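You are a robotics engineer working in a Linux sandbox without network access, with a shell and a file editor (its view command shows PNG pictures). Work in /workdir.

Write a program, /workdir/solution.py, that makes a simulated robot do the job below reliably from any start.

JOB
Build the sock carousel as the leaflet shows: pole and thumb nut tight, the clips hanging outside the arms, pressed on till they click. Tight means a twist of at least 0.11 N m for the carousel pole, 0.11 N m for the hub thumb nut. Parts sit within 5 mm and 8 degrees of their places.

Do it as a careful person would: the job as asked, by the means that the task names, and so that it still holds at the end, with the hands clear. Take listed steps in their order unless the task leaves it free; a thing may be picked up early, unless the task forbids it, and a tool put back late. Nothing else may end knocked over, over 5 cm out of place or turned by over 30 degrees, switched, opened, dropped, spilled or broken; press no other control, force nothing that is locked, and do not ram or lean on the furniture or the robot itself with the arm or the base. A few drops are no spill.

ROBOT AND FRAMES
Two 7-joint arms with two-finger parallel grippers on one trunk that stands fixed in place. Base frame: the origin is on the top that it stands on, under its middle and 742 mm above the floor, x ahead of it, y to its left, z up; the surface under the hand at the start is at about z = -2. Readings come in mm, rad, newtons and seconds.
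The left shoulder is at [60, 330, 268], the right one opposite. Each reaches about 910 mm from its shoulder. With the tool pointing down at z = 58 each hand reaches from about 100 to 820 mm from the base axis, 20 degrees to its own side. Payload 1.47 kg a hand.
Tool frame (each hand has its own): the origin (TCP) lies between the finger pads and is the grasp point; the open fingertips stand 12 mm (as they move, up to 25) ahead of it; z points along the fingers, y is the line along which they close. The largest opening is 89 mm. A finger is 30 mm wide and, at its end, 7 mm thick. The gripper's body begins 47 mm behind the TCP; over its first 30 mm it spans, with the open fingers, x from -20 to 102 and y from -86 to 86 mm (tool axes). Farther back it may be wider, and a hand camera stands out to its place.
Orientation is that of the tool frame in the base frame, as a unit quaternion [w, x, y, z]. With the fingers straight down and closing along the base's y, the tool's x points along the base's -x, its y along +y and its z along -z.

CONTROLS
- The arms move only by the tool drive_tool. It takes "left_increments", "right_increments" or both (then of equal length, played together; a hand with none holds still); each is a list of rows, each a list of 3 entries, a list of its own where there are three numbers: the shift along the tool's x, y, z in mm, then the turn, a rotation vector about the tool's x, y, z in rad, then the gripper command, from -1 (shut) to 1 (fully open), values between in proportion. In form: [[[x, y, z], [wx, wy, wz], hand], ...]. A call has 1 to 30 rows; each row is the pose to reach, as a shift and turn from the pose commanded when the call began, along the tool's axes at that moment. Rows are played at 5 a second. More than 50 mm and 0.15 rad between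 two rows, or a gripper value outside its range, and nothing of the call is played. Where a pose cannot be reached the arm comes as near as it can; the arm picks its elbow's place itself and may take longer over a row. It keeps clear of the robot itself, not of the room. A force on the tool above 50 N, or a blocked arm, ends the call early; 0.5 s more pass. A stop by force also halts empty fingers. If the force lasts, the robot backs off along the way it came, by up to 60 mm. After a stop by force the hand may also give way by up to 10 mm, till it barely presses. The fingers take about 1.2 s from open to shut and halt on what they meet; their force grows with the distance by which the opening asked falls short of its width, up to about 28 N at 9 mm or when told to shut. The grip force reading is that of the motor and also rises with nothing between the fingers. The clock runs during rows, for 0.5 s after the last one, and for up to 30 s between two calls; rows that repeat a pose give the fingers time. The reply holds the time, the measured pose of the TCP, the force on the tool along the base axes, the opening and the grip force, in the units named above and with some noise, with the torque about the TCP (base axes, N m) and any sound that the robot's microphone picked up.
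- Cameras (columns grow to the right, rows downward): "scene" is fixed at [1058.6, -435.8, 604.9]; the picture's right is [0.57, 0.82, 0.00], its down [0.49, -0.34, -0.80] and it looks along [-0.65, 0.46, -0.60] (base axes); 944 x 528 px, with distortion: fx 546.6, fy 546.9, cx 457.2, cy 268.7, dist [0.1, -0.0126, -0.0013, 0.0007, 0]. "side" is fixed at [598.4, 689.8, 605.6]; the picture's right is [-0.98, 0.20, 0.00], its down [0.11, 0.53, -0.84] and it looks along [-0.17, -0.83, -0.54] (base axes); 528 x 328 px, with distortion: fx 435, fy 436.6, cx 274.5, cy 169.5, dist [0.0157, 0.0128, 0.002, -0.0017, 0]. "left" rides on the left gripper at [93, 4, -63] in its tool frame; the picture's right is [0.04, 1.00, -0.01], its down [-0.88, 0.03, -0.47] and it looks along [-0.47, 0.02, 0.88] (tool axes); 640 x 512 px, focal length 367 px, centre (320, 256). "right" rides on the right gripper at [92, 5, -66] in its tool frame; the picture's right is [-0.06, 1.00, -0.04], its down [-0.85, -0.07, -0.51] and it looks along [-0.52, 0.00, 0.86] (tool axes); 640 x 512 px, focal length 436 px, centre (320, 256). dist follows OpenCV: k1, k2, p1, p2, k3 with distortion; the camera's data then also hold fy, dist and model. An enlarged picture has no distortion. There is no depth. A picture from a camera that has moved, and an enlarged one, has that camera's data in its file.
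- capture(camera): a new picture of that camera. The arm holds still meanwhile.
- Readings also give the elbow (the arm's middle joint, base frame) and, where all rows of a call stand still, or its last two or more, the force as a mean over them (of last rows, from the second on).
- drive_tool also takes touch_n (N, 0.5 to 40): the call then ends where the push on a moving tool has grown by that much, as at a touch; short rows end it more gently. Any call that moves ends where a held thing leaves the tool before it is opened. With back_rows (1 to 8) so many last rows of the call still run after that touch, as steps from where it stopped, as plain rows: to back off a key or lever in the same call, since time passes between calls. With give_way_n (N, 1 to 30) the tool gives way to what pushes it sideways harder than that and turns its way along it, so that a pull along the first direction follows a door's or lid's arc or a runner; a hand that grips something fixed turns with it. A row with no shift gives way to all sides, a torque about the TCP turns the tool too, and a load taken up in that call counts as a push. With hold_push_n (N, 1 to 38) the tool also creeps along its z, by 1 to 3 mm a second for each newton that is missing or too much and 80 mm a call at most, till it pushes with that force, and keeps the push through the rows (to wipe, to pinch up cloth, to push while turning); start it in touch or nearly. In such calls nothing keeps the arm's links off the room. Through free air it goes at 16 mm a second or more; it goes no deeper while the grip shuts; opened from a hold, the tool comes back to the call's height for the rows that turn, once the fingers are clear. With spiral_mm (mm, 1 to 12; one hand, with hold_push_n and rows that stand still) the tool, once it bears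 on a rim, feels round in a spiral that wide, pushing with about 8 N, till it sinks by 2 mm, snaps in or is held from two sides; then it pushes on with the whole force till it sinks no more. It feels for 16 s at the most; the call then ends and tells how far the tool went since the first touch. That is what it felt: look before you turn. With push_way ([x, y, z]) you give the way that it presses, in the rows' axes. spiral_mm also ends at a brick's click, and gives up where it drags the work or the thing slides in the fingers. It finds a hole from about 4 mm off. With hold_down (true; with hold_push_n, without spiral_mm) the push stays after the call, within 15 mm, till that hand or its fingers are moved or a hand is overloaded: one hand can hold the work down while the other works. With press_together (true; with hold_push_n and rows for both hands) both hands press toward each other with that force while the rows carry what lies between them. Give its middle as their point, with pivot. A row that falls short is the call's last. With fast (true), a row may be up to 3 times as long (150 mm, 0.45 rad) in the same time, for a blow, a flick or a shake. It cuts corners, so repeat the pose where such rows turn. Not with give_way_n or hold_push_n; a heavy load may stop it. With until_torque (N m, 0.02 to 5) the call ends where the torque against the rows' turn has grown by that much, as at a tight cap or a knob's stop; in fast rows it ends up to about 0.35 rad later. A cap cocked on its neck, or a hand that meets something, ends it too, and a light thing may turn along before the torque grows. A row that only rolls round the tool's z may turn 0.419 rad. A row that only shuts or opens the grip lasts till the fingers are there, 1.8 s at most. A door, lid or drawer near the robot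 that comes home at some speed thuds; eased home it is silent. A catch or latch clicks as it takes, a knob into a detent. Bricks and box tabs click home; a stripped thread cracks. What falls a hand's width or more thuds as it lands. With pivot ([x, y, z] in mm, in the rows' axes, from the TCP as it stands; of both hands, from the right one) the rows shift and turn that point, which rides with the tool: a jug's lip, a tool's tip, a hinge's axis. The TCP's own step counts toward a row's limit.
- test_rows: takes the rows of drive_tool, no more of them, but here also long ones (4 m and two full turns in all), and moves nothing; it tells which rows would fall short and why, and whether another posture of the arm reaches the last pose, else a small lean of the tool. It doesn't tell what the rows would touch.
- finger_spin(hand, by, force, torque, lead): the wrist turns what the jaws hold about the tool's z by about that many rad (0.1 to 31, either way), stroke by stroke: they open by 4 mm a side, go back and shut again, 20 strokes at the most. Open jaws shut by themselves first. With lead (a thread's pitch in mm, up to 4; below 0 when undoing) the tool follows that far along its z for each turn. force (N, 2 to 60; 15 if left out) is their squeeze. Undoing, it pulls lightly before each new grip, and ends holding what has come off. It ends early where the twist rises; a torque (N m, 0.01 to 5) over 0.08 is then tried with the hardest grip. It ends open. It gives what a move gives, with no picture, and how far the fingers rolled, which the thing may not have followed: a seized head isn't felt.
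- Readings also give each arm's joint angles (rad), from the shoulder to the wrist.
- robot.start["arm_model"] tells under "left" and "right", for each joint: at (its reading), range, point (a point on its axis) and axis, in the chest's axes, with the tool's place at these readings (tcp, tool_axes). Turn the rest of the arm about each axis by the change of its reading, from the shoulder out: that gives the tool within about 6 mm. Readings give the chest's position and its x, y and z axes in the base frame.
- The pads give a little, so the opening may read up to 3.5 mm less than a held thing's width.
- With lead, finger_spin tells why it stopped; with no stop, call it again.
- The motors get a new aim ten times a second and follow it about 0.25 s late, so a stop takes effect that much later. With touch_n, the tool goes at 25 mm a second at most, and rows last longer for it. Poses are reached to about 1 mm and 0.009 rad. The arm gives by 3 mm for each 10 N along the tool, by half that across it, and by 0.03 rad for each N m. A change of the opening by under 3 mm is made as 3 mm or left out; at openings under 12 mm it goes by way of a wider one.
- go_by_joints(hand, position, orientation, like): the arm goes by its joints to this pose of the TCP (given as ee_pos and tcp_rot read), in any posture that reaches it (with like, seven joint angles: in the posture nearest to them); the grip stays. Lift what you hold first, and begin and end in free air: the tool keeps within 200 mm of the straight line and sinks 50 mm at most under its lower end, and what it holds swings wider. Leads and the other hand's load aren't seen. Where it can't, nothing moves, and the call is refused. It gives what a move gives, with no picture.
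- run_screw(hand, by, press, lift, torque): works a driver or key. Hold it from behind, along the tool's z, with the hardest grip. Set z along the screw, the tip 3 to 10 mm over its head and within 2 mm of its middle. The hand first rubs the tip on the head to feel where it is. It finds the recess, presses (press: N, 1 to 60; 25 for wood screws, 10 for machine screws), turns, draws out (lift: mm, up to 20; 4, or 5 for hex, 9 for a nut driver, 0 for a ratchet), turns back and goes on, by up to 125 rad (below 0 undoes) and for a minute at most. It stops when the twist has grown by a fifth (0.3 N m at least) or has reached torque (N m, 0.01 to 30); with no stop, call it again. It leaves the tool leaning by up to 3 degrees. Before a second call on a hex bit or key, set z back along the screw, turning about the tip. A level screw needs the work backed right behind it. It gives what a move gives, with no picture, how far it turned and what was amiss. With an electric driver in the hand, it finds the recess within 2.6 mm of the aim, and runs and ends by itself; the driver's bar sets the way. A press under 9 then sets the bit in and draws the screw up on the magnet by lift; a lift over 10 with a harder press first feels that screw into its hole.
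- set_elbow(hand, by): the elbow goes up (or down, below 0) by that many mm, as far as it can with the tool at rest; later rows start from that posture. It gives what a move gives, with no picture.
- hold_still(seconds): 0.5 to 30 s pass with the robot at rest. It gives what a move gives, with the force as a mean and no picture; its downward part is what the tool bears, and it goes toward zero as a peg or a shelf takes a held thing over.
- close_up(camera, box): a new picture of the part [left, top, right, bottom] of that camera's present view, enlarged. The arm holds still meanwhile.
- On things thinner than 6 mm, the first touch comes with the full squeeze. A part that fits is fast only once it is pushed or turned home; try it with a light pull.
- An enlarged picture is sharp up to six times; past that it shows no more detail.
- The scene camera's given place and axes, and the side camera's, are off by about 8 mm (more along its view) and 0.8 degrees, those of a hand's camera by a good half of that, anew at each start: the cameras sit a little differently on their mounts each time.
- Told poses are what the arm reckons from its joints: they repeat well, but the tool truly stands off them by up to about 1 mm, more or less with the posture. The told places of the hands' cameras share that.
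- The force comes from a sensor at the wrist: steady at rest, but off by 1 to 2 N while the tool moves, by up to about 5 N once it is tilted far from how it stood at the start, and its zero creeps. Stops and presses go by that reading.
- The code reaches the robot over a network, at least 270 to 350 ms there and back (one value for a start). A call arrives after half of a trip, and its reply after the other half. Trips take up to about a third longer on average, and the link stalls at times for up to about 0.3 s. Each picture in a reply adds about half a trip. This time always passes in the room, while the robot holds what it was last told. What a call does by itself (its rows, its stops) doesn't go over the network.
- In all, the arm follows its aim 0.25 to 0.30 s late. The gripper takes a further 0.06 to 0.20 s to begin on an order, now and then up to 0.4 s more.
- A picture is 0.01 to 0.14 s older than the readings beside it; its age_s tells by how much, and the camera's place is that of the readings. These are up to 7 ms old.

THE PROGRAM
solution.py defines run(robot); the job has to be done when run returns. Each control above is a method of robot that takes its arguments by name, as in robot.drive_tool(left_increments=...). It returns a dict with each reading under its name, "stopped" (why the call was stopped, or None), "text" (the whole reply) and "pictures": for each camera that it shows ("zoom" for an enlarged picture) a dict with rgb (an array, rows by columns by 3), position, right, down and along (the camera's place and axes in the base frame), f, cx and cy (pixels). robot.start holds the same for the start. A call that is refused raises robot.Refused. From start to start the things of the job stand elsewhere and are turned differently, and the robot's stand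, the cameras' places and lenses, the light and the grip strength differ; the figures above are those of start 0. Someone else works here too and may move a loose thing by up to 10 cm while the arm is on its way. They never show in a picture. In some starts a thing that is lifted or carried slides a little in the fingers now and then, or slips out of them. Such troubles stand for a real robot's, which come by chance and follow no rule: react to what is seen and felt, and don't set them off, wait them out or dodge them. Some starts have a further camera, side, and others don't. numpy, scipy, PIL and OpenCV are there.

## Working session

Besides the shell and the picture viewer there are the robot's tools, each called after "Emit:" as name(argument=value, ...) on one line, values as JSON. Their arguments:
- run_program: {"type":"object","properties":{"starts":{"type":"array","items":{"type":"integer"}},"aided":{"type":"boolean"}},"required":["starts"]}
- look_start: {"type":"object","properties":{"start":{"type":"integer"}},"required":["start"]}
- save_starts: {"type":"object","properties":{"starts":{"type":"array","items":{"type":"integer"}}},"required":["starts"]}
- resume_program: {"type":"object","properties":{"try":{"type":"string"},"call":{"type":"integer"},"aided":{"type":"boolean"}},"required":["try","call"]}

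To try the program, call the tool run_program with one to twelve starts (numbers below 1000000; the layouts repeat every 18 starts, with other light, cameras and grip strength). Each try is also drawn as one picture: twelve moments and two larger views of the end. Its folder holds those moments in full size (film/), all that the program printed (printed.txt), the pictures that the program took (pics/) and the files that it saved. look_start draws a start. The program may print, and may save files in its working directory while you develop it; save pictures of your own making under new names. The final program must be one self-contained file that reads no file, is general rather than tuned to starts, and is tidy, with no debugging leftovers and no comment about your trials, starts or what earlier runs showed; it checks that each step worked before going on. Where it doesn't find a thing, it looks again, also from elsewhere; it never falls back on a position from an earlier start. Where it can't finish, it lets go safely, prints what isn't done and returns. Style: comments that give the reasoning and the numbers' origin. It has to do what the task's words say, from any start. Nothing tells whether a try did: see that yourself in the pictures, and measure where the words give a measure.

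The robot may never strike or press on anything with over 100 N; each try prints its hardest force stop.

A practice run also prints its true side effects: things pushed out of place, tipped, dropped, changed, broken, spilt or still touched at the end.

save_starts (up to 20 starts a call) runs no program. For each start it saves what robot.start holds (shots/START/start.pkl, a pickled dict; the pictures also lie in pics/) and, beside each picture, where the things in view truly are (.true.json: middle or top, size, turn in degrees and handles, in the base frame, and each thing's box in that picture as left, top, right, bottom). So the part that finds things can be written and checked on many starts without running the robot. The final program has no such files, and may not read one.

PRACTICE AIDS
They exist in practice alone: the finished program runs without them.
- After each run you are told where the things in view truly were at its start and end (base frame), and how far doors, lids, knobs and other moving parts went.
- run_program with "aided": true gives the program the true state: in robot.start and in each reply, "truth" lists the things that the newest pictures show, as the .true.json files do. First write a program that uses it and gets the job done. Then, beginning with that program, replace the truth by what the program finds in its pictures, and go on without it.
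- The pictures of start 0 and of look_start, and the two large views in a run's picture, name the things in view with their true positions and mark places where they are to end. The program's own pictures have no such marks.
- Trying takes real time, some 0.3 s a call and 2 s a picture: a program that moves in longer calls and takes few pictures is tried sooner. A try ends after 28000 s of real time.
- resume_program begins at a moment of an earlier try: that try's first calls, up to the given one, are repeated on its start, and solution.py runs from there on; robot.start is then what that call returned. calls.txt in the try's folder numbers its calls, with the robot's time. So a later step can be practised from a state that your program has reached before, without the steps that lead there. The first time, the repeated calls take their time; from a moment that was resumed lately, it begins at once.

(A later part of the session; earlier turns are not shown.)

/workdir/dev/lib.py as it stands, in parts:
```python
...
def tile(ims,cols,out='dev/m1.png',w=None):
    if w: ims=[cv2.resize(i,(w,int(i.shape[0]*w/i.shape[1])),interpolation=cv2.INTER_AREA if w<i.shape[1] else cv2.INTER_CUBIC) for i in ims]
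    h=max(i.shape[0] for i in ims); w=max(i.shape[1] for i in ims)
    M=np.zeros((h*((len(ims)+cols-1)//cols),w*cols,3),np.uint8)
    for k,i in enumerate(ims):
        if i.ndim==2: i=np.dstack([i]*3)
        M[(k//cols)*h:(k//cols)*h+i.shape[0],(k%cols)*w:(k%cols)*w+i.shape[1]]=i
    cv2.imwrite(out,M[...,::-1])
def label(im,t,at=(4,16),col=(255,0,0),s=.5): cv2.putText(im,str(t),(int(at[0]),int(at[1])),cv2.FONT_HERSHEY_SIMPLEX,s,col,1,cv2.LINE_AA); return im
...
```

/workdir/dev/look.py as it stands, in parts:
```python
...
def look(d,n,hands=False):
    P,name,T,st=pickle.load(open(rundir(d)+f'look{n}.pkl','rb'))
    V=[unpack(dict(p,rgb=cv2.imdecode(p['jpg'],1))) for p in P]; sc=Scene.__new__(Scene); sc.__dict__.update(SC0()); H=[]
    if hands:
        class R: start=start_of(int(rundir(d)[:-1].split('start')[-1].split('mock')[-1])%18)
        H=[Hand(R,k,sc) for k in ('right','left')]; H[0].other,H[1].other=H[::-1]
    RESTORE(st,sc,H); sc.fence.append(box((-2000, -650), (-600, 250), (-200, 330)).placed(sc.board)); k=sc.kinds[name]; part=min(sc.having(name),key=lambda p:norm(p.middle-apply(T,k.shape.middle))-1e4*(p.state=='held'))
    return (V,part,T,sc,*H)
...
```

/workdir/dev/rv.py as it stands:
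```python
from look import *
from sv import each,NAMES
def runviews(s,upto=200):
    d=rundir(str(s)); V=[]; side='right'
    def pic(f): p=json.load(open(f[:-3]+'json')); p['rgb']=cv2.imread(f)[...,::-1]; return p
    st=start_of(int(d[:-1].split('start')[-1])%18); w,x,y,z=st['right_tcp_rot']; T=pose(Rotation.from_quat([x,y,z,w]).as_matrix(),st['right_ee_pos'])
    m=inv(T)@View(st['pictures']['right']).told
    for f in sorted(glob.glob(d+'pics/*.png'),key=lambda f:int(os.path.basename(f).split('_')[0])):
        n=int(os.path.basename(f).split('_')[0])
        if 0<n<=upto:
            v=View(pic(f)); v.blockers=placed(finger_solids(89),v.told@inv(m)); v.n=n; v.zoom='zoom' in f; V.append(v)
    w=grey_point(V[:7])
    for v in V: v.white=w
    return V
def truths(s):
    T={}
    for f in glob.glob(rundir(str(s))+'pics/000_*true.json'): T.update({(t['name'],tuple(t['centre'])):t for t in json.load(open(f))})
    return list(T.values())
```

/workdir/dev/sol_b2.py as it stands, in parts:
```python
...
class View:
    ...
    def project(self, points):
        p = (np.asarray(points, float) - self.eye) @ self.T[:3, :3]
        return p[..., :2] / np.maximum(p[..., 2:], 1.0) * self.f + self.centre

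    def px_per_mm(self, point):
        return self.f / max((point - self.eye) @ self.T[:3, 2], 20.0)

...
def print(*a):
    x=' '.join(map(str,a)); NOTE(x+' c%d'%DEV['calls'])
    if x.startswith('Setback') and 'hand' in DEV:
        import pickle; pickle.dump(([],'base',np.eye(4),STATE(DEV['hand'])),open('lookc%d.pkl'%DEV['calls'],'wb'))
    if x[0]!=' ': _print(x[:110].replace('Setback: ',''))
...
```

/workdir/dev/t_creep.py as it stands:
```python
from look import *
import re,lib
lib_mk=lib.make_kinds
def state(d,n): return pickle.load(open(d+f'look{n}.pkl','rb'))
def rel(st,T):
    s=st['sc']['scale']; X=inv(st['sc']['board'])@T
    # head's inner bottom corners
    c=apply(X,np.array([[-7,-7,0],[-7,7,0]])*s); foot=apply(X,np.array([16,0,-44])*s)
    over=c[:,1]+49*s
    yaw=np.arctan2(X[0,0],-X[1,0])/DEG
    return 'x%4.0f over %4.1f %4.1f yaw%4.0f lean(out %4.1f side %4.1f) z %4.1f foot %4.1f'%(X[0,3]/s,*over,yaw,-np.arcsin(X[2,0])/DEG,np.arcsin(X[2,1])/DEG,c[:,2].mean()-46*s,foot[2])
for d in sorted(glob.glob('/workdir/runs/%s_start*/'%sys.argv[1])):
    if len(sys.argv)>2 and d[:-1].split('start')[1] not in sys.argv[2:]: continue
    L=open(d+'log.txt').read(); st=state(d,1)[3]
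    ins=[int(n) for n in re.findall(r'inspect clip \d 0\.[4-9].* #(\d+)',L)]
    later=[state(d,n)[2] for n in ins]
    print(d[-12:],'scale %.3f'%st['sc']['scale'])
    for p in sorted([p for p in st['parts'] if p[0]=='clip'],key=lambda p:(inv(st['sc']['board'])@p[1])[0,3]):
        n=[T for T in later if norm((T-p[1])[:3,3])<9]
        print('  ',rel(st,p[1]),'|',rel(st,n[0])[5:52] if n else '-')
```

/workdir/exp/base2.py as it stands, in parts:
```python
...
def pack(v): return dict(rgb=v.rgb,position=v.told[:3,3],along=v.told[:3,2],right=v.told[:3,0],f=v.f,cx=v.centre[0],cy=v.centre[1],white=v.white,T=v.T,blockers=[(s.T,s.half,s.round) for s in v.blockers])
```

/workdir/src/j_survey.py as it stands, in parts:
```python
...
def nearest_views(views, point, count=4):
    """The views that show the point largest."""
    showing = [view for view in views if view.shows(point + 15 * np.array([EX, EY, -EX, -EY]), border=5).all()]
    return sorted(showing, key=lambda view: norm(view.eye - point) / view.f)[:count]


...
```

```bash
cd /workdir && timeout 200 ./py dev/t_creep.py 028 2>&1 | cut -c1-130
```

```text
028_start72/ scale 0.974
   x 121 over  1.2 -1.4 yaw -11 lean(out  5.6 side  0.1) z -0.2 foot -0.2 |  over -0.4 -3.4 yaw -13 lean(out  3.6 side -0.1
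   x 163 over  0.2  0.0 yaw  -1 lean(out  1.8 side  0.2) z -1.9 foot -0.7 |  over -0.5 -0.6 yaw  -1 lean(out -0.3 side  0.0
   x 205 over 15.3 15.2 yaw  -1 lean(out  0.7 side -0.5) z -0.2 foot  1.5 |  over 14.5 14.4 yaw  -0 lean(out  1.6 side -0.0
   x 236 over  1.9  1.0 yaw  -4 lean(out  4.9 side -0.7) z -0.6 foot -0.4 |  over  1.2  0.4 yaw  -3 lean(out  5.2 side  0.5
   x 282 over 15.3 15.3 yaw   0 lean(out  0.5 side  1.0) z -0.6 foot  1.2 |  over 14.6 14.7 yaw   0 lean(out  1.7 side  0.0
   x 320 over 15.3 15.7 yaw   2 lean(out  1.8 side -0.9) z -0.2 foot  1.1 |  over 14.6 14.7 yaw   0 lean(out  1.8 side -0.0
028_start76/ scale 0.926
   x 134 over  0.2 -4.7 yaw -22 lean(out -0.9 side  0.1) z -2.3 foot -0.1 |  over  0.1 -4.9 yaw -22 lean(out -1.0 side  0.3
   x 175 over -0.0  0.4 yaw   2 lean(out -0.1 side  0.9) z -2.2 foot -0.3 |  over -0.2  0.1 yaw   1 lean(out -0.6 side  0.2
   x 205 over 15.1 15.1 yaw   0 lean(out  1.2 side -0.1) z  0.2 foot  1.6 |  over 14.4 14.5 yaw   0 lean(out  1.6 side  0.3
   x 243 over 15.1 15.1 yaw  -0 lean(out  1.3 side  1.0) z  0.2 foot  1.6 |  over 14.3 14.4 yaw   0 lean(out  2.3 side  0.1
   x 281 over 15.1 15.1 yaw  -0 lean(out  1.4 side  0.8) z  0.2 foot  1.6 |  over 14.4 14.5 yaw   0 lean(out  1.8 side  0.4
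   x 332 over 12.9 16.3 yaw  15 lean(out  1.0 side  0.5) z -0.0 foot  1.5 | -
028_start77/ scale 0.931
   x 117 over  6.4  2.3 yaw -19 lean(out  5.4 side  0.2) z  0.7 foot  0.7 |  over  7.0  3.2 yaw -17 lean(out  6.0 side  0.0
   x 156 over -3.3  1.1 yaw  20 lean(out  5.2 side  0.1) z  0.0 foot  0.1 |  over -4.6  0.3 yaw  22 lean(out  2.3 side -0.4
   x 206 over 15.1 15.0 yaw  -0 lean(out  0.8 side -0.5) z  1.1 foot  2.7 |  over 14.4 14.4 yaw  -0 lean(out  1.7 side -0.0
   x 249 over -2.5  0.9 yaw  15 lean(out  1.8 side  1.7) z -0.9 foot  0.3 |  over -3.0  0.4 yaw  15 lean(out  5.5 side  0.2
   x 282 over 14.8 14.8 yaw  -0 lean(out  0.8 side  0.7) z  0.1 foot  1.7 |  over 14.4 14.5 yaw   0 lean(out  2.0 side  0.2
   x 320 over 14.9 14.8 yaw  -0 lean(out  1.7 side -0.5) z  0.1 foot  1.4 |  over 14.5 14.6 yaw   0 lean(out  1.8 side  0.3
028_start78/ scale 0.945
   x 130 over 14.8 14.5 yaw  -1 lean(out  1.5 side -2.0) z -0.8 foot  0.5 |  over 13.8 13.8 yaw  -0 lean(out  1.8 side -0.4
   x 169 over 15.1 15.0 yaw  -0 lean(out  4.1 side  0.7) z  0.3 foot  0.8 |  over 13.8 13.9 yaw   0 lean(out  1.6 side -0.4
   x 207 over 15.2 15.2 yaw   0 lean(out  5.0 side -0.5) z  0.7 foot  0.9 |  over 13.8 13.8 yaw  -0 lean(out  1.9 side -0.0
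   x 245 over 14.8 14.9 yaw   0 lean(out  2.9 side  0.8) z  0.1 foot  0.9 |  over 13.9 13.8 yaw  -0 lean(out  1.7 side -0.1
   x 290 over  2.7  5.0 yaw  10 lean(out  6.4 side  0.5) z -0.7 foot -1.0 |  over  2.3  4.7 yaw  10 lean(out  6.7 side -0.1
   x 333 over 14.5 15.1 yaw   3 lean(out  1.7 side  0.4) z -0.7 foot  0.6 | -
028_start79/ scale 0.966
   x 130 over  6.1  4.2 yaw  -8 lean(out  2.3 side -2.4) z -1.5 foot -0.4 |  over  6.2  4.8 yaw  -6 lean(out  6.8 side -0.6
   x 167 over 15.6 15.4 yaw  -1 lean(out  0.0 side -1.8) z -0.7 foot  1.2 |  over 15.2 15.2 yaw   0 lean(out  1.7 side -0.4
   x 205 over 15.8 15.9 yaw   0 lean(out  1.6 side -0.2) z -0.2 foot  1.2 |  over 15.3 15.3 yaw   0 lean(out  2.2 side  0.7
   x 241 over  3.5  1.6 yaw  -8 lean(out  3.4 side  0.2) z -1.4 foot -0.7 |  over  3.3  1.3 yaw  -8 lean(out  5.8 side  0.3
   x 287 over  0.7 -2.8 yaw -15 lean(out -2.2 side  1.1) z -3.8 foot -1.0 |  over -0.0 -3.1 yaw -13 lean(out -3.4 side  0.2
   x 329 over 10.6  7.5 yaw -13 lean(out  0.7 side  4.0) z -0.9 foot  0.8 | -
028_start80/ scale 0.936
   x 128 over  0.5  0.7 yaw   1 lean(out  5.3 side -0.6) z -0.4 foot -0.3 |  over -0.5  0.2 yaw   3 lean(out  3.2 side  0.2
   x 168 over 15.1 15.0 yaw  -0 lean(out  1.3 side -0.1) z  0.1 foot  1.4 |  over 14.7 14.7 yaw  -0 lean(out  1.7 side -0.1
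   x 220 over 11.3 11.9 yaw   3 lean(out  6.5 side  0.1) z  1.3 foot  1.1 | -
   x 253 over  2.7  4.3 yaw   7 lean(out  5.7 side  0.4) z  0.5 foot  0.5 |  over  3.1  4.3 yaw   5 lean(out  6.4 side  0.1
   x 282 over 15.1 15.0 yaw  -0 lean(out  0.6 side  0.1) z  0.6 foot  2.2 |  over 14.9 14.9 yaw   0 lean(out  1.7 side  0.2
   x 312 over  5.4  5.2 yaw  -1 lean(out  5.3 side  0.7) z  0.6 foot  0.7 |  over  5.4  5.4 yaw   0 lean(out  6.3 side  0.0
028_start81/ scale 0.945
   x 129 over 15.4 15.4 yaw  -0 lean(out  2.8 side  0.6) z  0.0 foot  0.9 |  over 14.9 14.9 yaw   0 lean(out  1.6 side  0.2
   x 172 over  4.8  2.6 yaw -10 lean(out  4.6 side  0.9) z  0.7 foot  0.9 |  over  4.9  3.1 yaw  -8 lean(out  6.3 side  0.0
   x 205 over 15.0 15.1 yaw   1 lean(out  0.9 side  0.0) z  0.1 foot  1.6 |  over 14.6 14.6 yaw  -0 lean(out  1.5 side  0.1
   x 253 over  2.6  3.7 yaw   5 lean(out  2.4 side  2.0) z -1.6 foot -0.5 |  over  4.1  4.8 yaw   3 lean(out  6.2 side -0.2
   x 282 over -1.9  0.4 yaw  10 lean(out -0.7 side  1.1) z -2.3 foot -0.1 |  over -2.0  0.1 yaw   9 lean(out -1.8 side  0.0
   x 319 over 15.2 15.5 yaw   1 lean(out  1.4 side  0.1) z  0.1 foot  1.5 |  over 14.6 14.7 yaw   0 lean(out  1.7 side  0.1
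028_start82/ scale 0.954
   x 130 over 15.1 15.2 yaw   0 lean(out  1.2 side -0.1) z  0.0 foot  1.5 |  over 14.3 14.4 yaw   0 lean(out  1.9 side  0.2
   x 164 over  2.8  4.8 yaw   8 lean(out  6.2 side -1.3) z  0.1 foot -0.1 |  over  2.8  4.5 yaw   7 lean(out  6.4 side  0.2
   x 207 over 15.1 15.0 yaw  -0 lean(out  1.2 side  0.1) z -0.1 foot  1.4 |  over 14.3 14.3 yaw   0 lean(out  1.7 side -0.0
   x 248 over  3.7  7.4 yaw  16 lean(out  6.8 side -0.7) z  0.1 foot -0.3 |  over  3.0  6.9 yaw  17 lean(out  8.1 side  0.2
   x 295 over  6.3  5.9 yaw  -2 lean(out  5.4 side  2.1) z -0.4 foot -0.4 |  over  6.1  6.0 yaw  -0 lean(out  7.2 side  0.3
   x 330 over -1.3  0.9 yaw  10 lean(out  4.9 side -0.1) z -0.8 foot -0.6 |  over -2.7 -0.5 yaw   9 lean(out  3.4 side  0.1
028_start83/ scale 0.974
   x 119 over  2.8 -1.1 yaw -17 lean(out  5.1 side -0.5) z -0.7 foot -0.6 |  over  2.9 -1.0 yaw -17 lean(out  5.3 side  0.0
   x 168 over 16.0 16.1 yaw   1 lean(out  1.2 side  0.3) z -0.4 foot  1.1 |  over 15.7 15.7 yaw   0 lean(out  1.6 side -0.2
   x 206 over 16.0 16.1 yaw   0 lean(out  1.4 side -0.3) z -0.3 foot  1.1 |  over 15.7 15.7 yaw   0 lean(out  1.7 side -0.2
   x 243 over 15.7 16.4 yaw   3 lean(out  1.2 side -0.3) z -0.4 foot  1.1 |  over 15.9 15.9 yaw  -0 lean(out  1.8 side -0.0
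   x 269 over -29.6 -26.9 yaw 169 lean(out -0.2 side  0.3) z -1.6 foot  0.5 | -
   x 320 over 16.1 16.0 yaw  -0 lean(out  1.4 side -0.2) z  0.5 foot  1.9 |  over 16.1 16.0 yaw  -0 lean(out  2.0 side -0.1
028_start84/ scale 0.949
   x 121 over -3.3  0.3 yaw  15 lean(out -1.5 side  0.0) z -3.0 foot -0.5 |  over -3.4  0.0 yaw  15 lean(out -2.0 side -0.3
   x 167 over 15.3 15.3 yaw  -0 lean(out  1.8 side  0.3) z -0.1 foot  1.1 |  over 14.8 14.8 yaw   0 lean(out  1.6 side -0.3
   x 200 over  2.8  1.7 yaw  -5 lean(out  5.1 side -0.6) z -0.5 foot -0.4 |  over  2.7  1.7 yaw  -4 lean(out  5.9 side -0.1
   x 243 over 15.3 15.2 yaw  -0 lean(out  1.8 side -0.1) z -0.2 foot  1.1 |  over 14.7 14.8 yaw   0 lean(out  1.8 side -0.5
   x 289 over  2.0  5.6 yaw  16 lean(out  6.6 side  0.9) z  0.0 foot -0.3 |  over  1.6  5.5 yaw  17 lean(out  6.9 side -0.1
   x 320 over 15.5 15.3 yaw  -1 lean(out  0.5 side  0.4) z -0.6 foot  1.1 |  over 14.8 14.8 yaw   0 lean(out  1.8 side -0.2
028_start85/ scale 0.965
   x 140 over  3.0  0.4 yaw -11 lean(out  6.0 side  3.0) z  0.5 foot  0.4 |  over  3.1  1.1 yaw  -9 lean(out  5.3 side  0.2
   x 177 over  5.2  3.7 yaw  -7 lean(out  5.1 side -0.3) z  0.4 foot  0.5 |  over  5.4  3.8 yaw  -7 lean(out  6.0 side  0.2
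   x 218 over  5.9  6.5 yaw   3 lean(out  2.1 side  0.7) z -0.2 foot  1.0 |  over  6.8  7.3 yaw   2 lean(out  6.8 side -0.4
   x 247 over  3.0  7.2 yaw  18 lean(out  2.9 side -1.2) z -0.4 foot  0.5 |  over  2.8  7.8 yaw  22 lean(out  7.5 side  0.0
   x 280 over -0.1  0.3 yaw   2 lean(out -3.6 side  0.3) z -3.4 foot  0.0 |  over  0.5  0.4 yaw  -0 lean(out -4.3 side -0.0
   x 337 over 15.2 12.9 yaw -10 lean(out  2.6 side  1.3) z  0.2 foot  1.1 | -
028_start86/ scale 0.972
   x 140 over 13.4 10.4 yaw -13 lean(out  5.0 side -0.6) z  0.6 foot  0.7 | -
   x 177 over 15.9 15.3 yaw  -3 lean(out  0.6 side  0.4) z -0.3 foot  1.4 | -
   x 205 over 15.5 15.5 yaw   0 lean(out  0.8 side -0.1) z -0.4 foot  1.2 |  over 15.4 15.3 yaw  -0 lean(out  1.7 side  0.7
   x 243 over 15.6 15.6 yaw  -0 lean(out  0.7 side  0.0) z -0.5 foot  1.2 |  over 15.5 15.6 yaw   0 lean(out  2.1 side -0.2
   x 281 over 15.6 15.5 yaw  -0 lean(out  0.8 side  0.6) z -0.3 foot  1.3 |  over 15.4 15.3 yaw  -0 lean(out  1.9 side -0.0
   x 312 over -0.1  0.2 yaw   1 lean(out  0.2 side -1.2) z -2.3 foot -0.4 |  over -0.3  0.2 yaw   2 lean(out -0.4 side -0.0
```

```bash
cd /workdir && cat > dev/t8.py <<'E'
from rv import *
import time
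V0,part,T,sc,R,L=look('81','c1296',True)
A=[v for v in runviews(81,1400) if v.n>1258 and not v.zoom]
for v in A: v.T=v.told@R.fix; v.white=R.white
k=sc.kinds['clip']; p=np.array([421,-86,23.])
print(sc.table, sc.board[:3,3], sc.leaflet.round(2))
near=nearest_views(A,p,12)
pickle.dump([pack(v) if 'pack' in globals() else None for v in near],open('/tmp/near.pkl','wb'))
ims=[]
for v in near:
    u=v.project(p); r=int(55*v.px_per_mm(p)); x,y=int(u[0]),int(u[1])
    im=cv2.copyMakeBorder(v.rgb,200,200,200,200,0)[y+200-r:y+200+r,x+200-r:x+200+r]
    ims.append(label(cv2.resize(im,(300,300),interpolation=cv2.INTER_CUBIC),str(v.n)))
tile(ims,4)
E
./py dev/t8.py; cat src/e_spot.py | sed -n 1,70p
```

```text
-4.048669231945269 [ 556.55 -264.59    6.45] [[  0.99  -0.12   0.   583.79]
 [  0.12   0.99  -0.   -71.08]
 [ -0.     0.     1.    -0.79]
 [  0.     0.     0.     1.  ]]
# --------------------------------------------------------------------------
# Spotting things anywhere on the table. The pictures are laid over each other
# on level planes; an outline comes out sharp only on the plane where it lies.
# --------------------------------------------------------------------------

def level_map(views, colour, origin, cells, step, least):
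    """Three maps of a plane that at least so many views show: two hold the direction of the
    edges there, as a vector at twice their angle, and the third how well the colour suits."""
    x, y = np.meshgrid(*(np.arange(n, dtype=np.float32) * step for n in cells))
    slope, suits, count = np.zeros(x.shape + (3,), np.complex64), np.zeros_like(x), np.zeros_like(x)
    for view in views:
        pixels = view.project(origin + np.dstack([x, y, 0 * x]))
        seen = cv2.erode(view.clear_at(pixels), None)
        if seen.any():
            rows, columns = np.nonzero(seen)
            area = np.s_[rows.min():rows.max() + 1, columns.min():columns.max() + 1]
            coarse = np.log2(step * view.f / (view.eye[2] - origin[2]))
            rgb = view.sample(pixels[area], int(max(0, coarse - 0.3)))
            change = cv2.Sobel(rgb, -1, 1, 0) + 1j * cv2.Sobel(rgb, -1, 0, 1)
            slope[area] += change * (seen[area] / (4 * rgb[..., 1] + 240))[..., None]
            suits[area] += colour(rgb) * seen[area]
            count += seen
    share = (count >= least) / np.maximum(count, 1)
    doubled = (slope ** 2).sum(-1) * share ** 2
    # A step of a tenth in brightness counts about half as much as the strongest.
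    doubled /= np.abs(doubled) + 0.012
    return np.dstack([doubled.real, doubled.imag, suits * share]).astype(np.float32)


def stencil(outline, angle, step):
    """What level_map shows of a solid's outline turned by the angle, weighted to score 1 at a perfect match."""
    reach = int(norm(outline.half[:2]) / step) + 5
    x, y = np.meshgrid(*[np.arange(-reach, reach + 1) * step] * 2)
    cells_out = outline.placed(turn(EZ, angle)).distance(np.dstack([x, y, 0 * x])) / step
    down, across = np.gradient(cells_out)
    line, inside, around = np.exp(-(cells_out / 0.8) ** 2), cells_out < -0.5, (cells_out > 1) & (cells_out < 4)
    doubled = line * (across + 1j * down) ** 2 / line.sum()
    return np.float32(np.dstack([doubled.real, doubled.imag, inside / inside.sum() - 0.5 * around / around.sum()]) / 2)


def spots(views, colour, size, levels, around, radius, most, step=2.0, least=2):
    """The likeliest places within the radius for a level rectangle of that size (length, width),
    or a disc (diameter,), the best first: (score, pose of its middle)."""
    outline = box(*size, 1000) if len(size) == 2 else rod(*size, (-500, 500))
    angles = np.arange(0, np.pi, 5 * step / size[0]) if len(size) == 2 else [0.0]
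    stencils = [stencil(outline, angle, step) for angle in angles]
    corner, cells = np.asarray(around[:2]) - radius, (2 * np.broadcast_to(radius, 2) / step).astype(int)
    best, which = np.zeros(cells[::-1], np.float32), np.zeros(cells[::-1], int)
    for i, z in enumerate(levels):
        rim = len(stencils[0]) // 2
        maps = np.pad(level_map(views, colour, np.append(corner, z), cells, step, least), [(rim, rim)] * 2 + [(0, 0)])
        for j, pattern in enumerate(stencils):
            score = cv2.matchTemplate(maps, pattern, cv2.TM_CCORR)
            which[score > best] = i * len(angles) + j
            np.maximum(best, score, out=best)
    peaks = np.argwhere((best == ndimage.maximum_filter(best, int(min(size) / step) | 1)) & (best > 0.1))
    found = []
    for row, column in sorted(peaks, key=lambda cell: -best[tuple(cell)]):
        i, j = divmod(which[row, column], len(angles))
        T = shift(*corner + (column * step, row * step), levels[i]) @ turn(EZ, angles[j])
        if all(outline.placed(other).distance(T[:3, 3]) > 0 for _, other in found):
            found.append((best[row, column], T))
        if len(found) == most:
            break
    return found
```

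View /workdir/dev/m1.png

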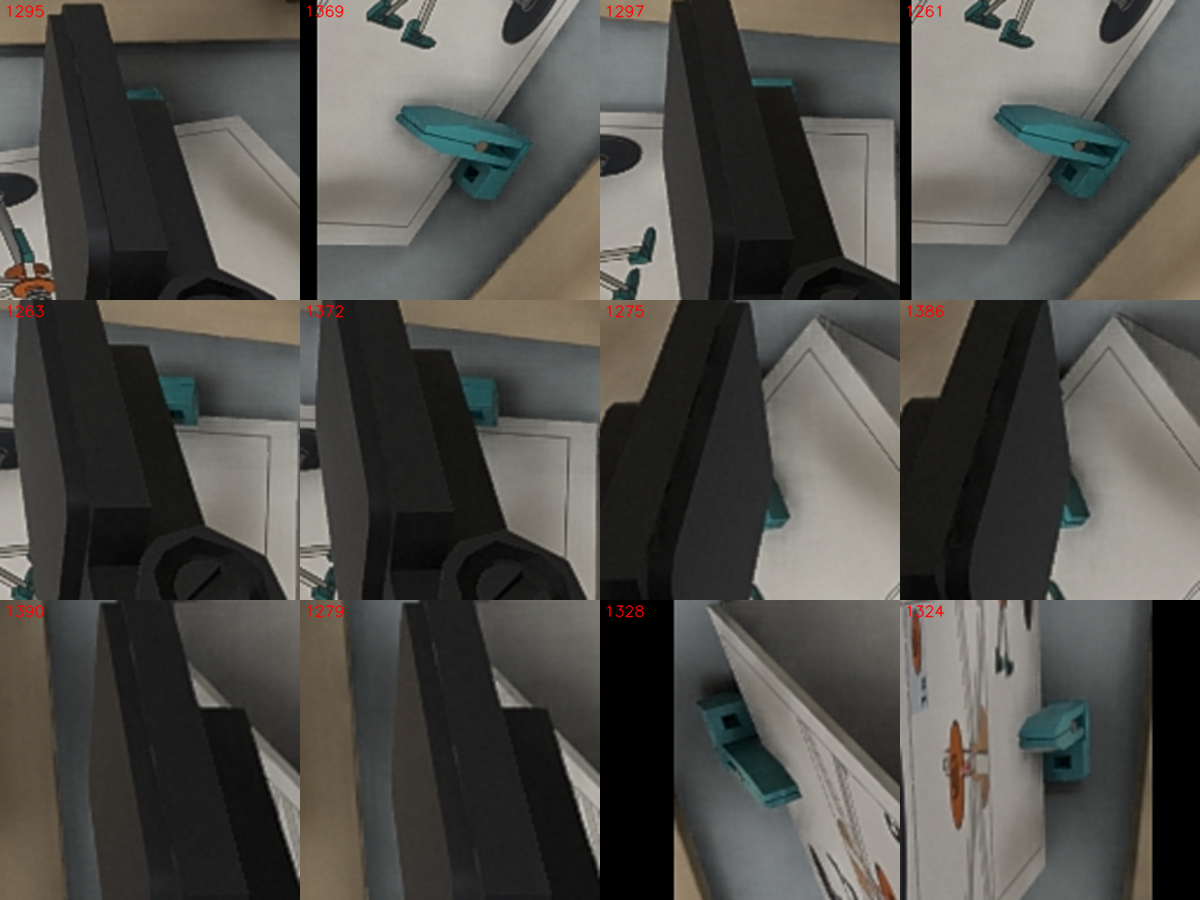

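```bash
cd /workdir && sed -n 5,62p src/d_view.py; sed -i 's/v.white=R.white$/v.white=R.white; v.blockers=R.solids(v.told@inv(R.mount))[:-2]/' dev/t7.py && timeout 550 ./py dev/t7.py 2>&1 | tail -20
```

```text
class View:
    """A picture. fix corrects the camera's told place, and white is how it renders grey."""

    def __init__(self, picture, fix=None, white=1.0, blockers=()):
        self.white, self.blockers = white, list(blockers)
        self.f, self.centre = picture["f"], np.array([picture["cx"], picture["cy"]])
        self.rgb = np.ascontiguousarray(picture["rgb"], np.uint8)
        self.size = np.array(self.rgb.shape[1::-1])
        self.told = frame(picture["position"], picture["along"], picture["right"])
        self.T = self.told if fix is None else self.told @ fix
        self.levels, self.unblocked = {}, None

    @property
    def eye(self):
        return self.T[:3, 3]

    def project(self, points):
        p = (np.asarray(points, float) - self.eye) @ self.T[:3, :3]
        return p[..., :2] / np.maximum(p[..., 2:], 1.0) * self.f + self.centre

    def px_per_mm(self, point):
        return self.f / max((point - self.eye) @ self.T[:3, 2], 20.0)

    def ray(self, pixels):
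        p = (np.asarray(pixels, float) - self.centre) / self.f
        return unit(p @ self.T[:3, :2].T + self.T[:3, 2])

    def on_level(self, pixels, z):
        ray = self.ray(pixels)
        return self.eye + ray * (z - self.eye[2]) / np.minimum(ray[..., 2:], -1e-3)

    def contains(self, pixels, border=0):
        return ((pixels >= border) & (pixels < self.size - 1 - border)).all(-1)

    def shows(self, points, others=(), border=0):
        """Which points lie in the picture with no gripper or other solid in front."""
        points = np.atleast_2d(points)
        return self.contains(self.project(points), border) & ~hidden(points, self.eye, [*self.blockers, *others], 0.8)

    def sample(self, pixels, level=0):
        """Colours at the pixels (n, m, 2), from the picture halved that many times."""
        if level not in self.levels:
            image = self.rgb
            for _ in range(level):
                image = cv2.pyrDown(image)
            self.levels[level] = cv2.GaussianBlur(image.astype(np.uint16) * 256, (0, 0), 0.8)
        where = (pixels / 2 ** level).astype(np.float32)
        colours = cv2.remap(self.levels[level], where, None, cv2.INTER_LINEAR, borderMode=cv2.BORDER_REPLICATE)
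        return colours.astype(np.float32) / np.float32(256 * self.white)

    def clear_at(self, pixels):
        """1 for the pixels (n, m, 2) that lie in the picture beside the grippers, else 0."""
        if self.unblocked is None:
            coarse = np.dstack(np.meshgrid(*(np.arange(0, n, 8) for n in self.size)))
            blocked = hidden(self.eye + 2000 * self.ray(coarse.reshape(-1, 2)), self.eye, self.blockers, 2.0)
            self.unblocked = np.float32(~blocked.reshape(coarse.shape[:2]))
        return np.float32(cv2.remap(self.unblocked, np.float32(pixels / 8), None, cv2.INTER_LINEAR) > 0.99)

62
2 [(0.5, array([428., -86.,  28.]), 1.3), (0.46, array([421., -91.,  22.]), 2.6), (0.19, array([416., -85.,  -8.]), 28.6), (0.19, array([475., -53.,   1.]), 14.1)]
5 [(0.65, array([422., -86.,  22.]), 0.0), (0.52, array([423., -90.,  23.]), 0.2), (0.4, array([425., -90.,  25.]), 1.2)]
13 [(0.66, array([422., -86.,  22.]), 0.0), (0.63, array([422., -86.,  23.]), 0.0), (0.45, array([ 620., -970.,   50.]), 0.0), (0.44, array([ 599., -932.,   67.]), 0.0), (0.39, array([434., -86.,  22.]), 1.5), (0.38, array([ 618., -950.,   60.]), 0.0), (0.31, array([ 594., -779.,   71.]), 0.0), (0.28, array([ 558., -786.,   12.]), 2.6)]
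2.958259105682373 left 4.296330169274188 [[  0.    -1.    -0.    14.94]
 [  0.87   0.    -0.5   21.65]
 [  0.5    0.     0.87 -33.36]
 [  0.     0.     0.     1.  ]] [[  0.15  -0.99  -0.01 430.57]
 [ -0.99  -0.15  -0.04 -93.42]
 [  0.04   0.02  -1.    49.53]
 [  0.     0.     0.     1.  ]] 12.100933157988145
```

```bash
cd /workdir && grep -n -B1 -A3 "spin" runs/028_start82/log.txt | cut -c1-220 | head -60; grep -n finger_spin runs/028_start82/calls.txt | head -20 | cut -c1-250
```

```text
49-  seat pole set 0.78 H 4.87 aside 0.19 angle 0.09 #9 c113 E[-0.3 -0.2  0.9] 0/0
50:  spin None 16.0 [0.0 -0.3 -3.4] 2.57
51:  spin the twist at the wrist rose to the torque asked for 5.11 [-0.1 0.3 -4.5] 0.52
52-    . 3.00 [0.6 0.1 -0.2] [0.0 0.0]
53-    . 3.00 [-2.0 -0.8 5.8] [0.3 0.0]
54-    . 3.00 [-1.1 -0.6 6.8] [0.2 0.1]
--
495-  seat nut set 0.89 H 8.46 aside 0.29 angle 0.75 #76 c742 E[ 0.  -0.4 -0.6] 1/0 yaw146
496:  spin None 16.0 [0.2 0.3 -2.8] 2.57
497:  spin None 16.0 [0.2 0.7 -5.3] 2.76
498:  spin the twist at the wrist rose to the torque asked for 9.16 [0.1 0.0 -7.5] 2.21
499-  STOP drive_tool stopped in row 12 (right hand): the arm was blocked (upper arm on something outside); the commanded pose is now the measured one [ 440. -230.  264.] [ 0.3  1.7 -0.1] c753
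500-    . 3.00 [-0.6 -0.3 0.1] [0.0 0.0]
501-    . 3.00 [0.0 -0.5 3.0] [-0.3 -0.1]
--
522-    twist -0.03 -0.01 0.01 -0.01 0.00 0.01 0.00 0.01 0.02 0.00 -0.01 0.03 0.03 0.02 0.01 0.03 0.00 0.02 [1.8 -2.1 -3.8]
523:  spin the grip shut on nothing 0.14 [-10.3 6.2 2.8] 2.28
524-  STOP drive_tool stopped in row 9 (right hand): the arm was blocked (upper arm on something outside); the commanded pose is now the measured one [ 430. -223.  274.] [ 0.9  1.6 -0.3] c781
525-    . 3.00 [-0.1 0.1 -0.1] [0.0 0.0]
526-    . 0.70 [-0.1 -0.3 -0.5] [0.5 -0.7]
--
540-    twist 0.00 0.00 0.01 0.00 0.00 -0.01 -0.01 0.00 -0.02 -0.01 -0.01 -0.02 0.00 -0.02 0.00 -0.02 -0.02 -0.01 [0.2 0.3 -0.3]
541:  spin the jaws are shut, and hold nothing 0.00 [-20.4 26.1 49.0] 2.70
542-    . 3.00 [-0.1 0.4 0.1] [0.0 0.0]
543-    . 0.80 [-0.2 0.4 0.0] [-0.2 0.3]
544-    . -2.20 [-0.2 0.7 0.1] [0.4 0.6]
545-    twist -0.02 -0.02 -0.03 -0.02 -0.01 -0.03 -0.01 -0.01 -0.02 -0.01 -0.02 -0.02 -0.02 -0.02 -0.03 -0.01 -0.02 -0.01 [-0.4 0.8 0.2]
546:  spin the jaws are shut, and hold nothing 0.00 [-18.5 30.3 43.7] 1.03
547-    . 3.00 [0.3 -0.3 0.2] [0.0 0.0]
548-    . 0.70 [-0.1 -0.2 0.0] [0.0 -0.3]
549-    . -2.70 [0.1 -0.1 0.2] [0.0 -0.1]
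550-    twist 0.00 -0.01 0.00 -0.01 0.00 -0.01 -0.01 -0.01 -0.01 0.00 -0.01 -0.01 -0.01 -0.01 -0.01 0.00 -0.01 -0.01 [0.0 -0.3 0.2]
551:  spin the jaws are shut, and hold nothing 0.00 [-18.4 30.7 38.7] -0.29
552-    . 3.00 [-0.1 -0.3 0.1] [0.0 0.0]
553-    . 1.30 [-0.1 -0.1 0.1] [0.0 -0.1]
554-    . -2.10 [0.1 -0.2 0.2] [0.1 -0.3]
--
562-  seat nut set 0.85 H 0.63 aside 0.33 angle 1.03 #78 c901 E[-0.4 -0.7 -0.6] 1/0 yaw147
563:  spin the twist at the wrist rose to the torque asked for 0.02 [0.6 0.5 -0.3] -0.43
564-    . 3.00 [-0.3 -0.1 0.3] [0.0 0.0]
565-    . 3.00 [-2.2 -0.6 6.0] [0.3 0.1]
566-    . 3.00 [-1.3 -0.2 7.2] [0.1 0.1]
--
812-  seat nut set 0.81 H 0.24 aside 0.29 angle 0.76 #110 c1211 E[ 0.3 -0.9 -0.6] 1/0 yaw144
813:  spin the twist at the wrist rose to the torque asked for 0.02 [-0.2 -0.3 0.2] -0.64
814-    . 3.00 [0.1 0.0 0.8] [0.0 0.0]
815-    . 3.00 [-1.6 -0.7 5.6] [0.0 0.2]
816-    . 3.00 [-1.6 -0.6 9.1] [-0.1 0.2]
118:118 295.8 s finger_spin
120:120 331.4 s finger_spin
747:747 1429.1 s finger_spin
749:749 1493.9 s finger_spin
751:751 1543.9 s finger_spin
779:779 1603.9 s finger_spin
806:806 1641.8 s finger_spin
833:833 1680.7 s finger_spin
860:860 1719.7 s finger_spin
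906:906 1806.0 s finger_spin
1216:1216 2315.3 s finger_spin
```

```bash
cd /workdir && cat runs/02[678]_start*/log.txt | grep "^  spin" | sed 's/ [-0-9.]* \[.*//' | sort | uniq -c; grep -h "STOP" runs/028_start*/log.txt | cut -c1-150 | sed 's/row [0-9]*//; s/\[.*//' | sort | uniq -c | sort -rn | head; cat dev/t_parts.py; cat dev/mock.py | head -70
```

```text
     60   spin None
      1   spin the grip shut on nothing
      3   spin the jaws are shut, and hold nothing
     50   spin the twist at the wrist rose to the torque asked for
     31   STOP drive_tool stopped in  (right hand): the arm was blocked (upper arm on something outside); the commanded pose is now the measured one 
      3   STOP drive_tool stopped in  (right hand): the force on the tool changed by as much as was asked; the commanded pose now lies on the row's line,
      1   STOP drive_tool stopped in  (right hand): the force on the tool passed its limit at 50 N (the readings are from after the stop); the commanded 
      1   STOP drive_tool stopped in  (right hand): the arm was blocked; the commanded pose is now the measured one 
from sv import *
import lib
def f(s):
    tr,sc,V=data(s); sc.kinds=make_kinds(sc.scale); out=lib.NOTE; L=[]; lib.NOTE=L.append
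    sc.furniture=placed([x.scaled(sc.scale) for x in board_solids()],sc.board)
    sc.parts=[Part(sc.kinds['base'],sc.base,'fitted')]; t=time.time(); find_parts(sc,V,sc.board[:3,3],500,sc.table); lib.NOTE=out
    note(len(sc.parts),'%ds'%(time.time()-t),[min([float(l.split()[2]) for l in L if n in l]+[1.]) for n in sc.kinds])
    for x in tr:
        P=sc.having(NAMES[x['name']])
        p=min(P,key=lambda p:norm(p.middle-x['centre'])) if P else None
        if p is None or norm(p.middle-x['centre'])>2.5: note('MISS',x['name'],x['centre'],p and p.middle); continue
        tilt=np.arccos(p.T[2,2])/DEG; dy=wrap(azimuth(p.T[:3,0])-x['yaw']*DEG)/DEG
        if p.kind.name=='pole': dy=wrap(azimuth(p.T[:3,2])+np.pi/2-x['yaw']*DEG)/DEG
        if abs(tilt-x['tilt'])>5 or (abs(dy)>4 and p.kind.name in('arm','clip','pole')): note('ROT',x['name'],x['centre'],x['tilt'],tilt,dy)
each(f)
from sv import *
import lib
COL=dict(hub=(240,120,40),cover=(240,110,40),nut=(40,40,42),pole=(170,170,172),arm=(240,240,238),clip=(40,140,130),base=(70,72,76))
def cast(s,eye,D):
    R=s.T[:3,:3].astype('f4'); o=((eye-s.T[:3,3])@R).astype('f4'); d=D@R; d[np.abs(d)<1e-7]=1e-7; h=(s.half-.15*s.fillet).astype('f4')
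    a,b=(-h-o)/d,(h-o)/d; lo=np.minimum(a,b); t=lo.max(-1); t1=np.maximum(a,b).min(-1); n=-np.sign(d)*(lo==t[...,None])
    if s.round:
        qa=(d[...,:2]**2).sum(-1); qb=d[...,:2]@o[:2]; r=np.sqrt(np.maximum(qb**2-qa*(o[:2]@o[:2]-h[0]**2),0)); tc=(-qb-r)/qa; t1=np.minimum(t1,(-qb+r)/qa)
        m=tc>t; t=np.maximum(t,tc); n[m]=((o+d*t[...,None])*(1,1,0)/h[0])[m]
    return np.where((t<t1)&(t>0),t,np.inf),n@R.T
def render(T,f,c,size,items):
    u,v=np.meshgrid(np.arange(size[0]),np.arange(size[1])); D=(np.dstack([(u-c[0])/f,(v-c[1])/f,1+0*u])@T[:3,:3].T).astype('f4')
    Z=np.full(u.shape,np.inf,'f4'); I=np.full(u.shape+(3,),140,'f4'); C=np.array(list(itertools.product((-1,1),repeat=3)))
    for s,col in items:
        p=apply(inv(T)@s.T,C*s.half)
        if p[:,2].max()<5: continue
        px=p[:,:2]/np.maximum(p[:,2:],1)*f+c; (x0,y0),(x1,y1)=np.clip([px.min(0)-1,px.max(0)+2],0,size).astype(int)
        if x1<=x0 or y1<=y0: continue
        A=np.s_[y0:y1,x0:x1]
        if s.hole: I[A][s.distance(T[:3,3]+D[A]*np.minimum(Z[A],1e4)[...,None])<.02]*=.4; continue
        t,n=cast(s,T[:3,3],D[A]); m=t<Z[A]; Z[A][m]=t[m]; I[A][m]=np.outer(.68+.32*n[m]@unit((.3,.4,.85)),col)
    return np.uint8(cv2.GaussianBlur(I,(0,0),.6))
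class Mock:
    class Refused(Exception): pass
    def __init__(s,n,events=''):
        s.start=start_of(n%18); tr,w,_=data(n); s.w=w; w.kinds=make_kinds(w.scale); s.ev=events; s.rng=np.random.default_rng(n); s.t=0; s.pics=0; s.calls=0
        w.furniture=placed([x.scaled(w.scale) for x in board_solids()],w.board)+placed([leaflet_solid()],w.leaflet)
        w.parts=[Part(w.kinds['base'],w.base,'fitted')]+[Part(w.kinds[k],T) for k,T in pickle.load(open(f'dev/parts{n}.pkl','rb'))]
        if w.lacks('hub'): w.parts.append(Part(w.kinds['hub'],shift(*[t for t in tr if t['name']=='arm hub'][0]['centre'])@shift(z=-10*w.scale)))
        for t in tr:
            p=min(w.having(NAMES[t['name']]),key=lambda p:norm(p.middle-t['centre'])); R=p.T
            if t['tilt'] in (0,90): R=frame((0,0,0),EZ if t['tilt']==0 else p.T[:3,2]*(1,1,0),p.T[:3,0])
            p.T=pose(R[:3,:3],t['centre'])@shift(*-p.kind.shape.middle)
        s.H={k:Hand(s,k,w) for k in ('left','right')}; s.H['left'].other=s.H['right']; s.H['right'].other=s.H['left']
        for h in s.H.values(): h.cmd=h.T; h.twist=0
        for p in w.parts: p.h=None
    def reply(s,dt,**k):
        s.t+=dt+.35; s.calls+=1; r=dict(stopped=None,t=s.t); r.update(k)
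        if s.calls>4000: raise SystemExit('too many calls')
        for n,h in s.H.items():
            x,y,z,w=Rotation.from_matrix(h.T[:3,:3]).as_quat()
            r.update({n+'_ee_pos':h.T[:3,3].copy(),n+'_tcp_rot':[w,x,y,z],n+'_joint angles':h.q,n+'_finger_gap':h.gap,n+'_contact_force':h.force,n+'_torque':(0,0,h.twist)})
        return r
    def pic(s,h,f,c,v=None):
        w=s.w; T=told=h.T@h.mount; s.pics+=1; s.t+=.5
        if v: told=v.told; T=nudged(told,np.random.default_rng(int(v.f)).normal(0,[6,6,10,.012,.012,.012]))
        it=[(w.furniture[0],(215,180,140))]+[(x,(150,105,75)) for x in w.furniture[1:-1]]+[(w.furniture[-1],(250,250,250))]+[(x,(25,25,25)) for x in h.solids()[:None if v else -2]+h.other.solids()]
        it+=[(x,np.multiply(COL[p.kind.name],1-.25*(k>0)*(p.kind.name=='base'))) for p in w.parts for k,y in enumerate(p.kind.shape.solids) for x in [y.placed(p.T)]]
        return dict(rgb=render(T,f,c,(v or h).size,it),position=told[:3,3],along=told[:3,2],right=told[:3,0],f=f,cx=c[0],cy=c[1])
    def capture(s,camera): h=s.H[camera]; return dict(pictures={camera:s.pic(h,h.f,h.centre)})
    def close_up(s,camera,box):
        v=None if camera in s.H else View(s.start['pictures'][camera]); h=v or s.H[camera]
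        k=h.size[0]/(box[2]-box[0]); return dict(pictures=dict(zoom=s.pic(s.H['left'] if v else h,h.f*k,(h.centre-box[:2])*k,v)))
    def bump(s,h,Q,what):
        w=s.w; skip=[p for p in w.parts if p in (h.load,h.other.load)]; T=h.chain.tcp(Q)
        c=min(room(carried(h.balls(h.gap,True),T),w.solids(skip)+h.other.solids()).min(),h.clearance(Q,w.solids(skip),other=h.other.chain.balls(h.other.q),at_work=True).min())
        if what=='go' and h.load: c=min(c,room(carried(h.load.kind.balls,T@h.hold),w.solids(skip)).min())
        if c<-.7: note('!!BUMP',what,c,h.T[:3,3])
    def go_by_joints(s,hand,position,orientation,like):
        h=s.H[hand]; q=np.array(like); s.bump(h,np.linspace(h.q,q,12),'go'); dt=1+np.abs(q-h.q).max(); h.q=q; h.cmd=h.T=h.chain.tcp(q)[0]; h.force=np.zeros(3); p=h.load
        if p:
            assert p.h is None,'carried while on seat'
            if 's' in s.ev and s.rng.random()<.15:
                P=shift(z=18); h.hold=P@shift(*s.rng.normal(0,2,3)*(1,0,1))@turn(EY,s.rng.normal(0,.08))@inv(P)@h.hold; note('!!slide')
            p.T=h.T@h.hold
            if 'd' in s.ev and s.rng.random()<.06:
                note('!!drop'); h.load=None; h.gap=0; T=s.w.board@shift(*s.rng.uniform((120,10),(300,50)))@turn(EZ,s.rng.uniform(0,6))@turn(EX,np.pi/2*(p.kind.name in('arm','clip','pole')))@shift(*-p.kind.shape.middle)
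                p.T=shift(z=s.w.board[2,3]-min(x.low[2] for x in placed(p.kind.solids,T)))@T
            if 't' in s.ev and p.kind.name=='arm' and s.rng.random()<.25:
                hub=s.w.having('hub')[0]; a=s.rng.choice([8,-20,60,-62,130]); S=shift(*hub.middle)@turn(EZ,a*DEG)@shift(*-hub.middle); note('!!turn',a)
```

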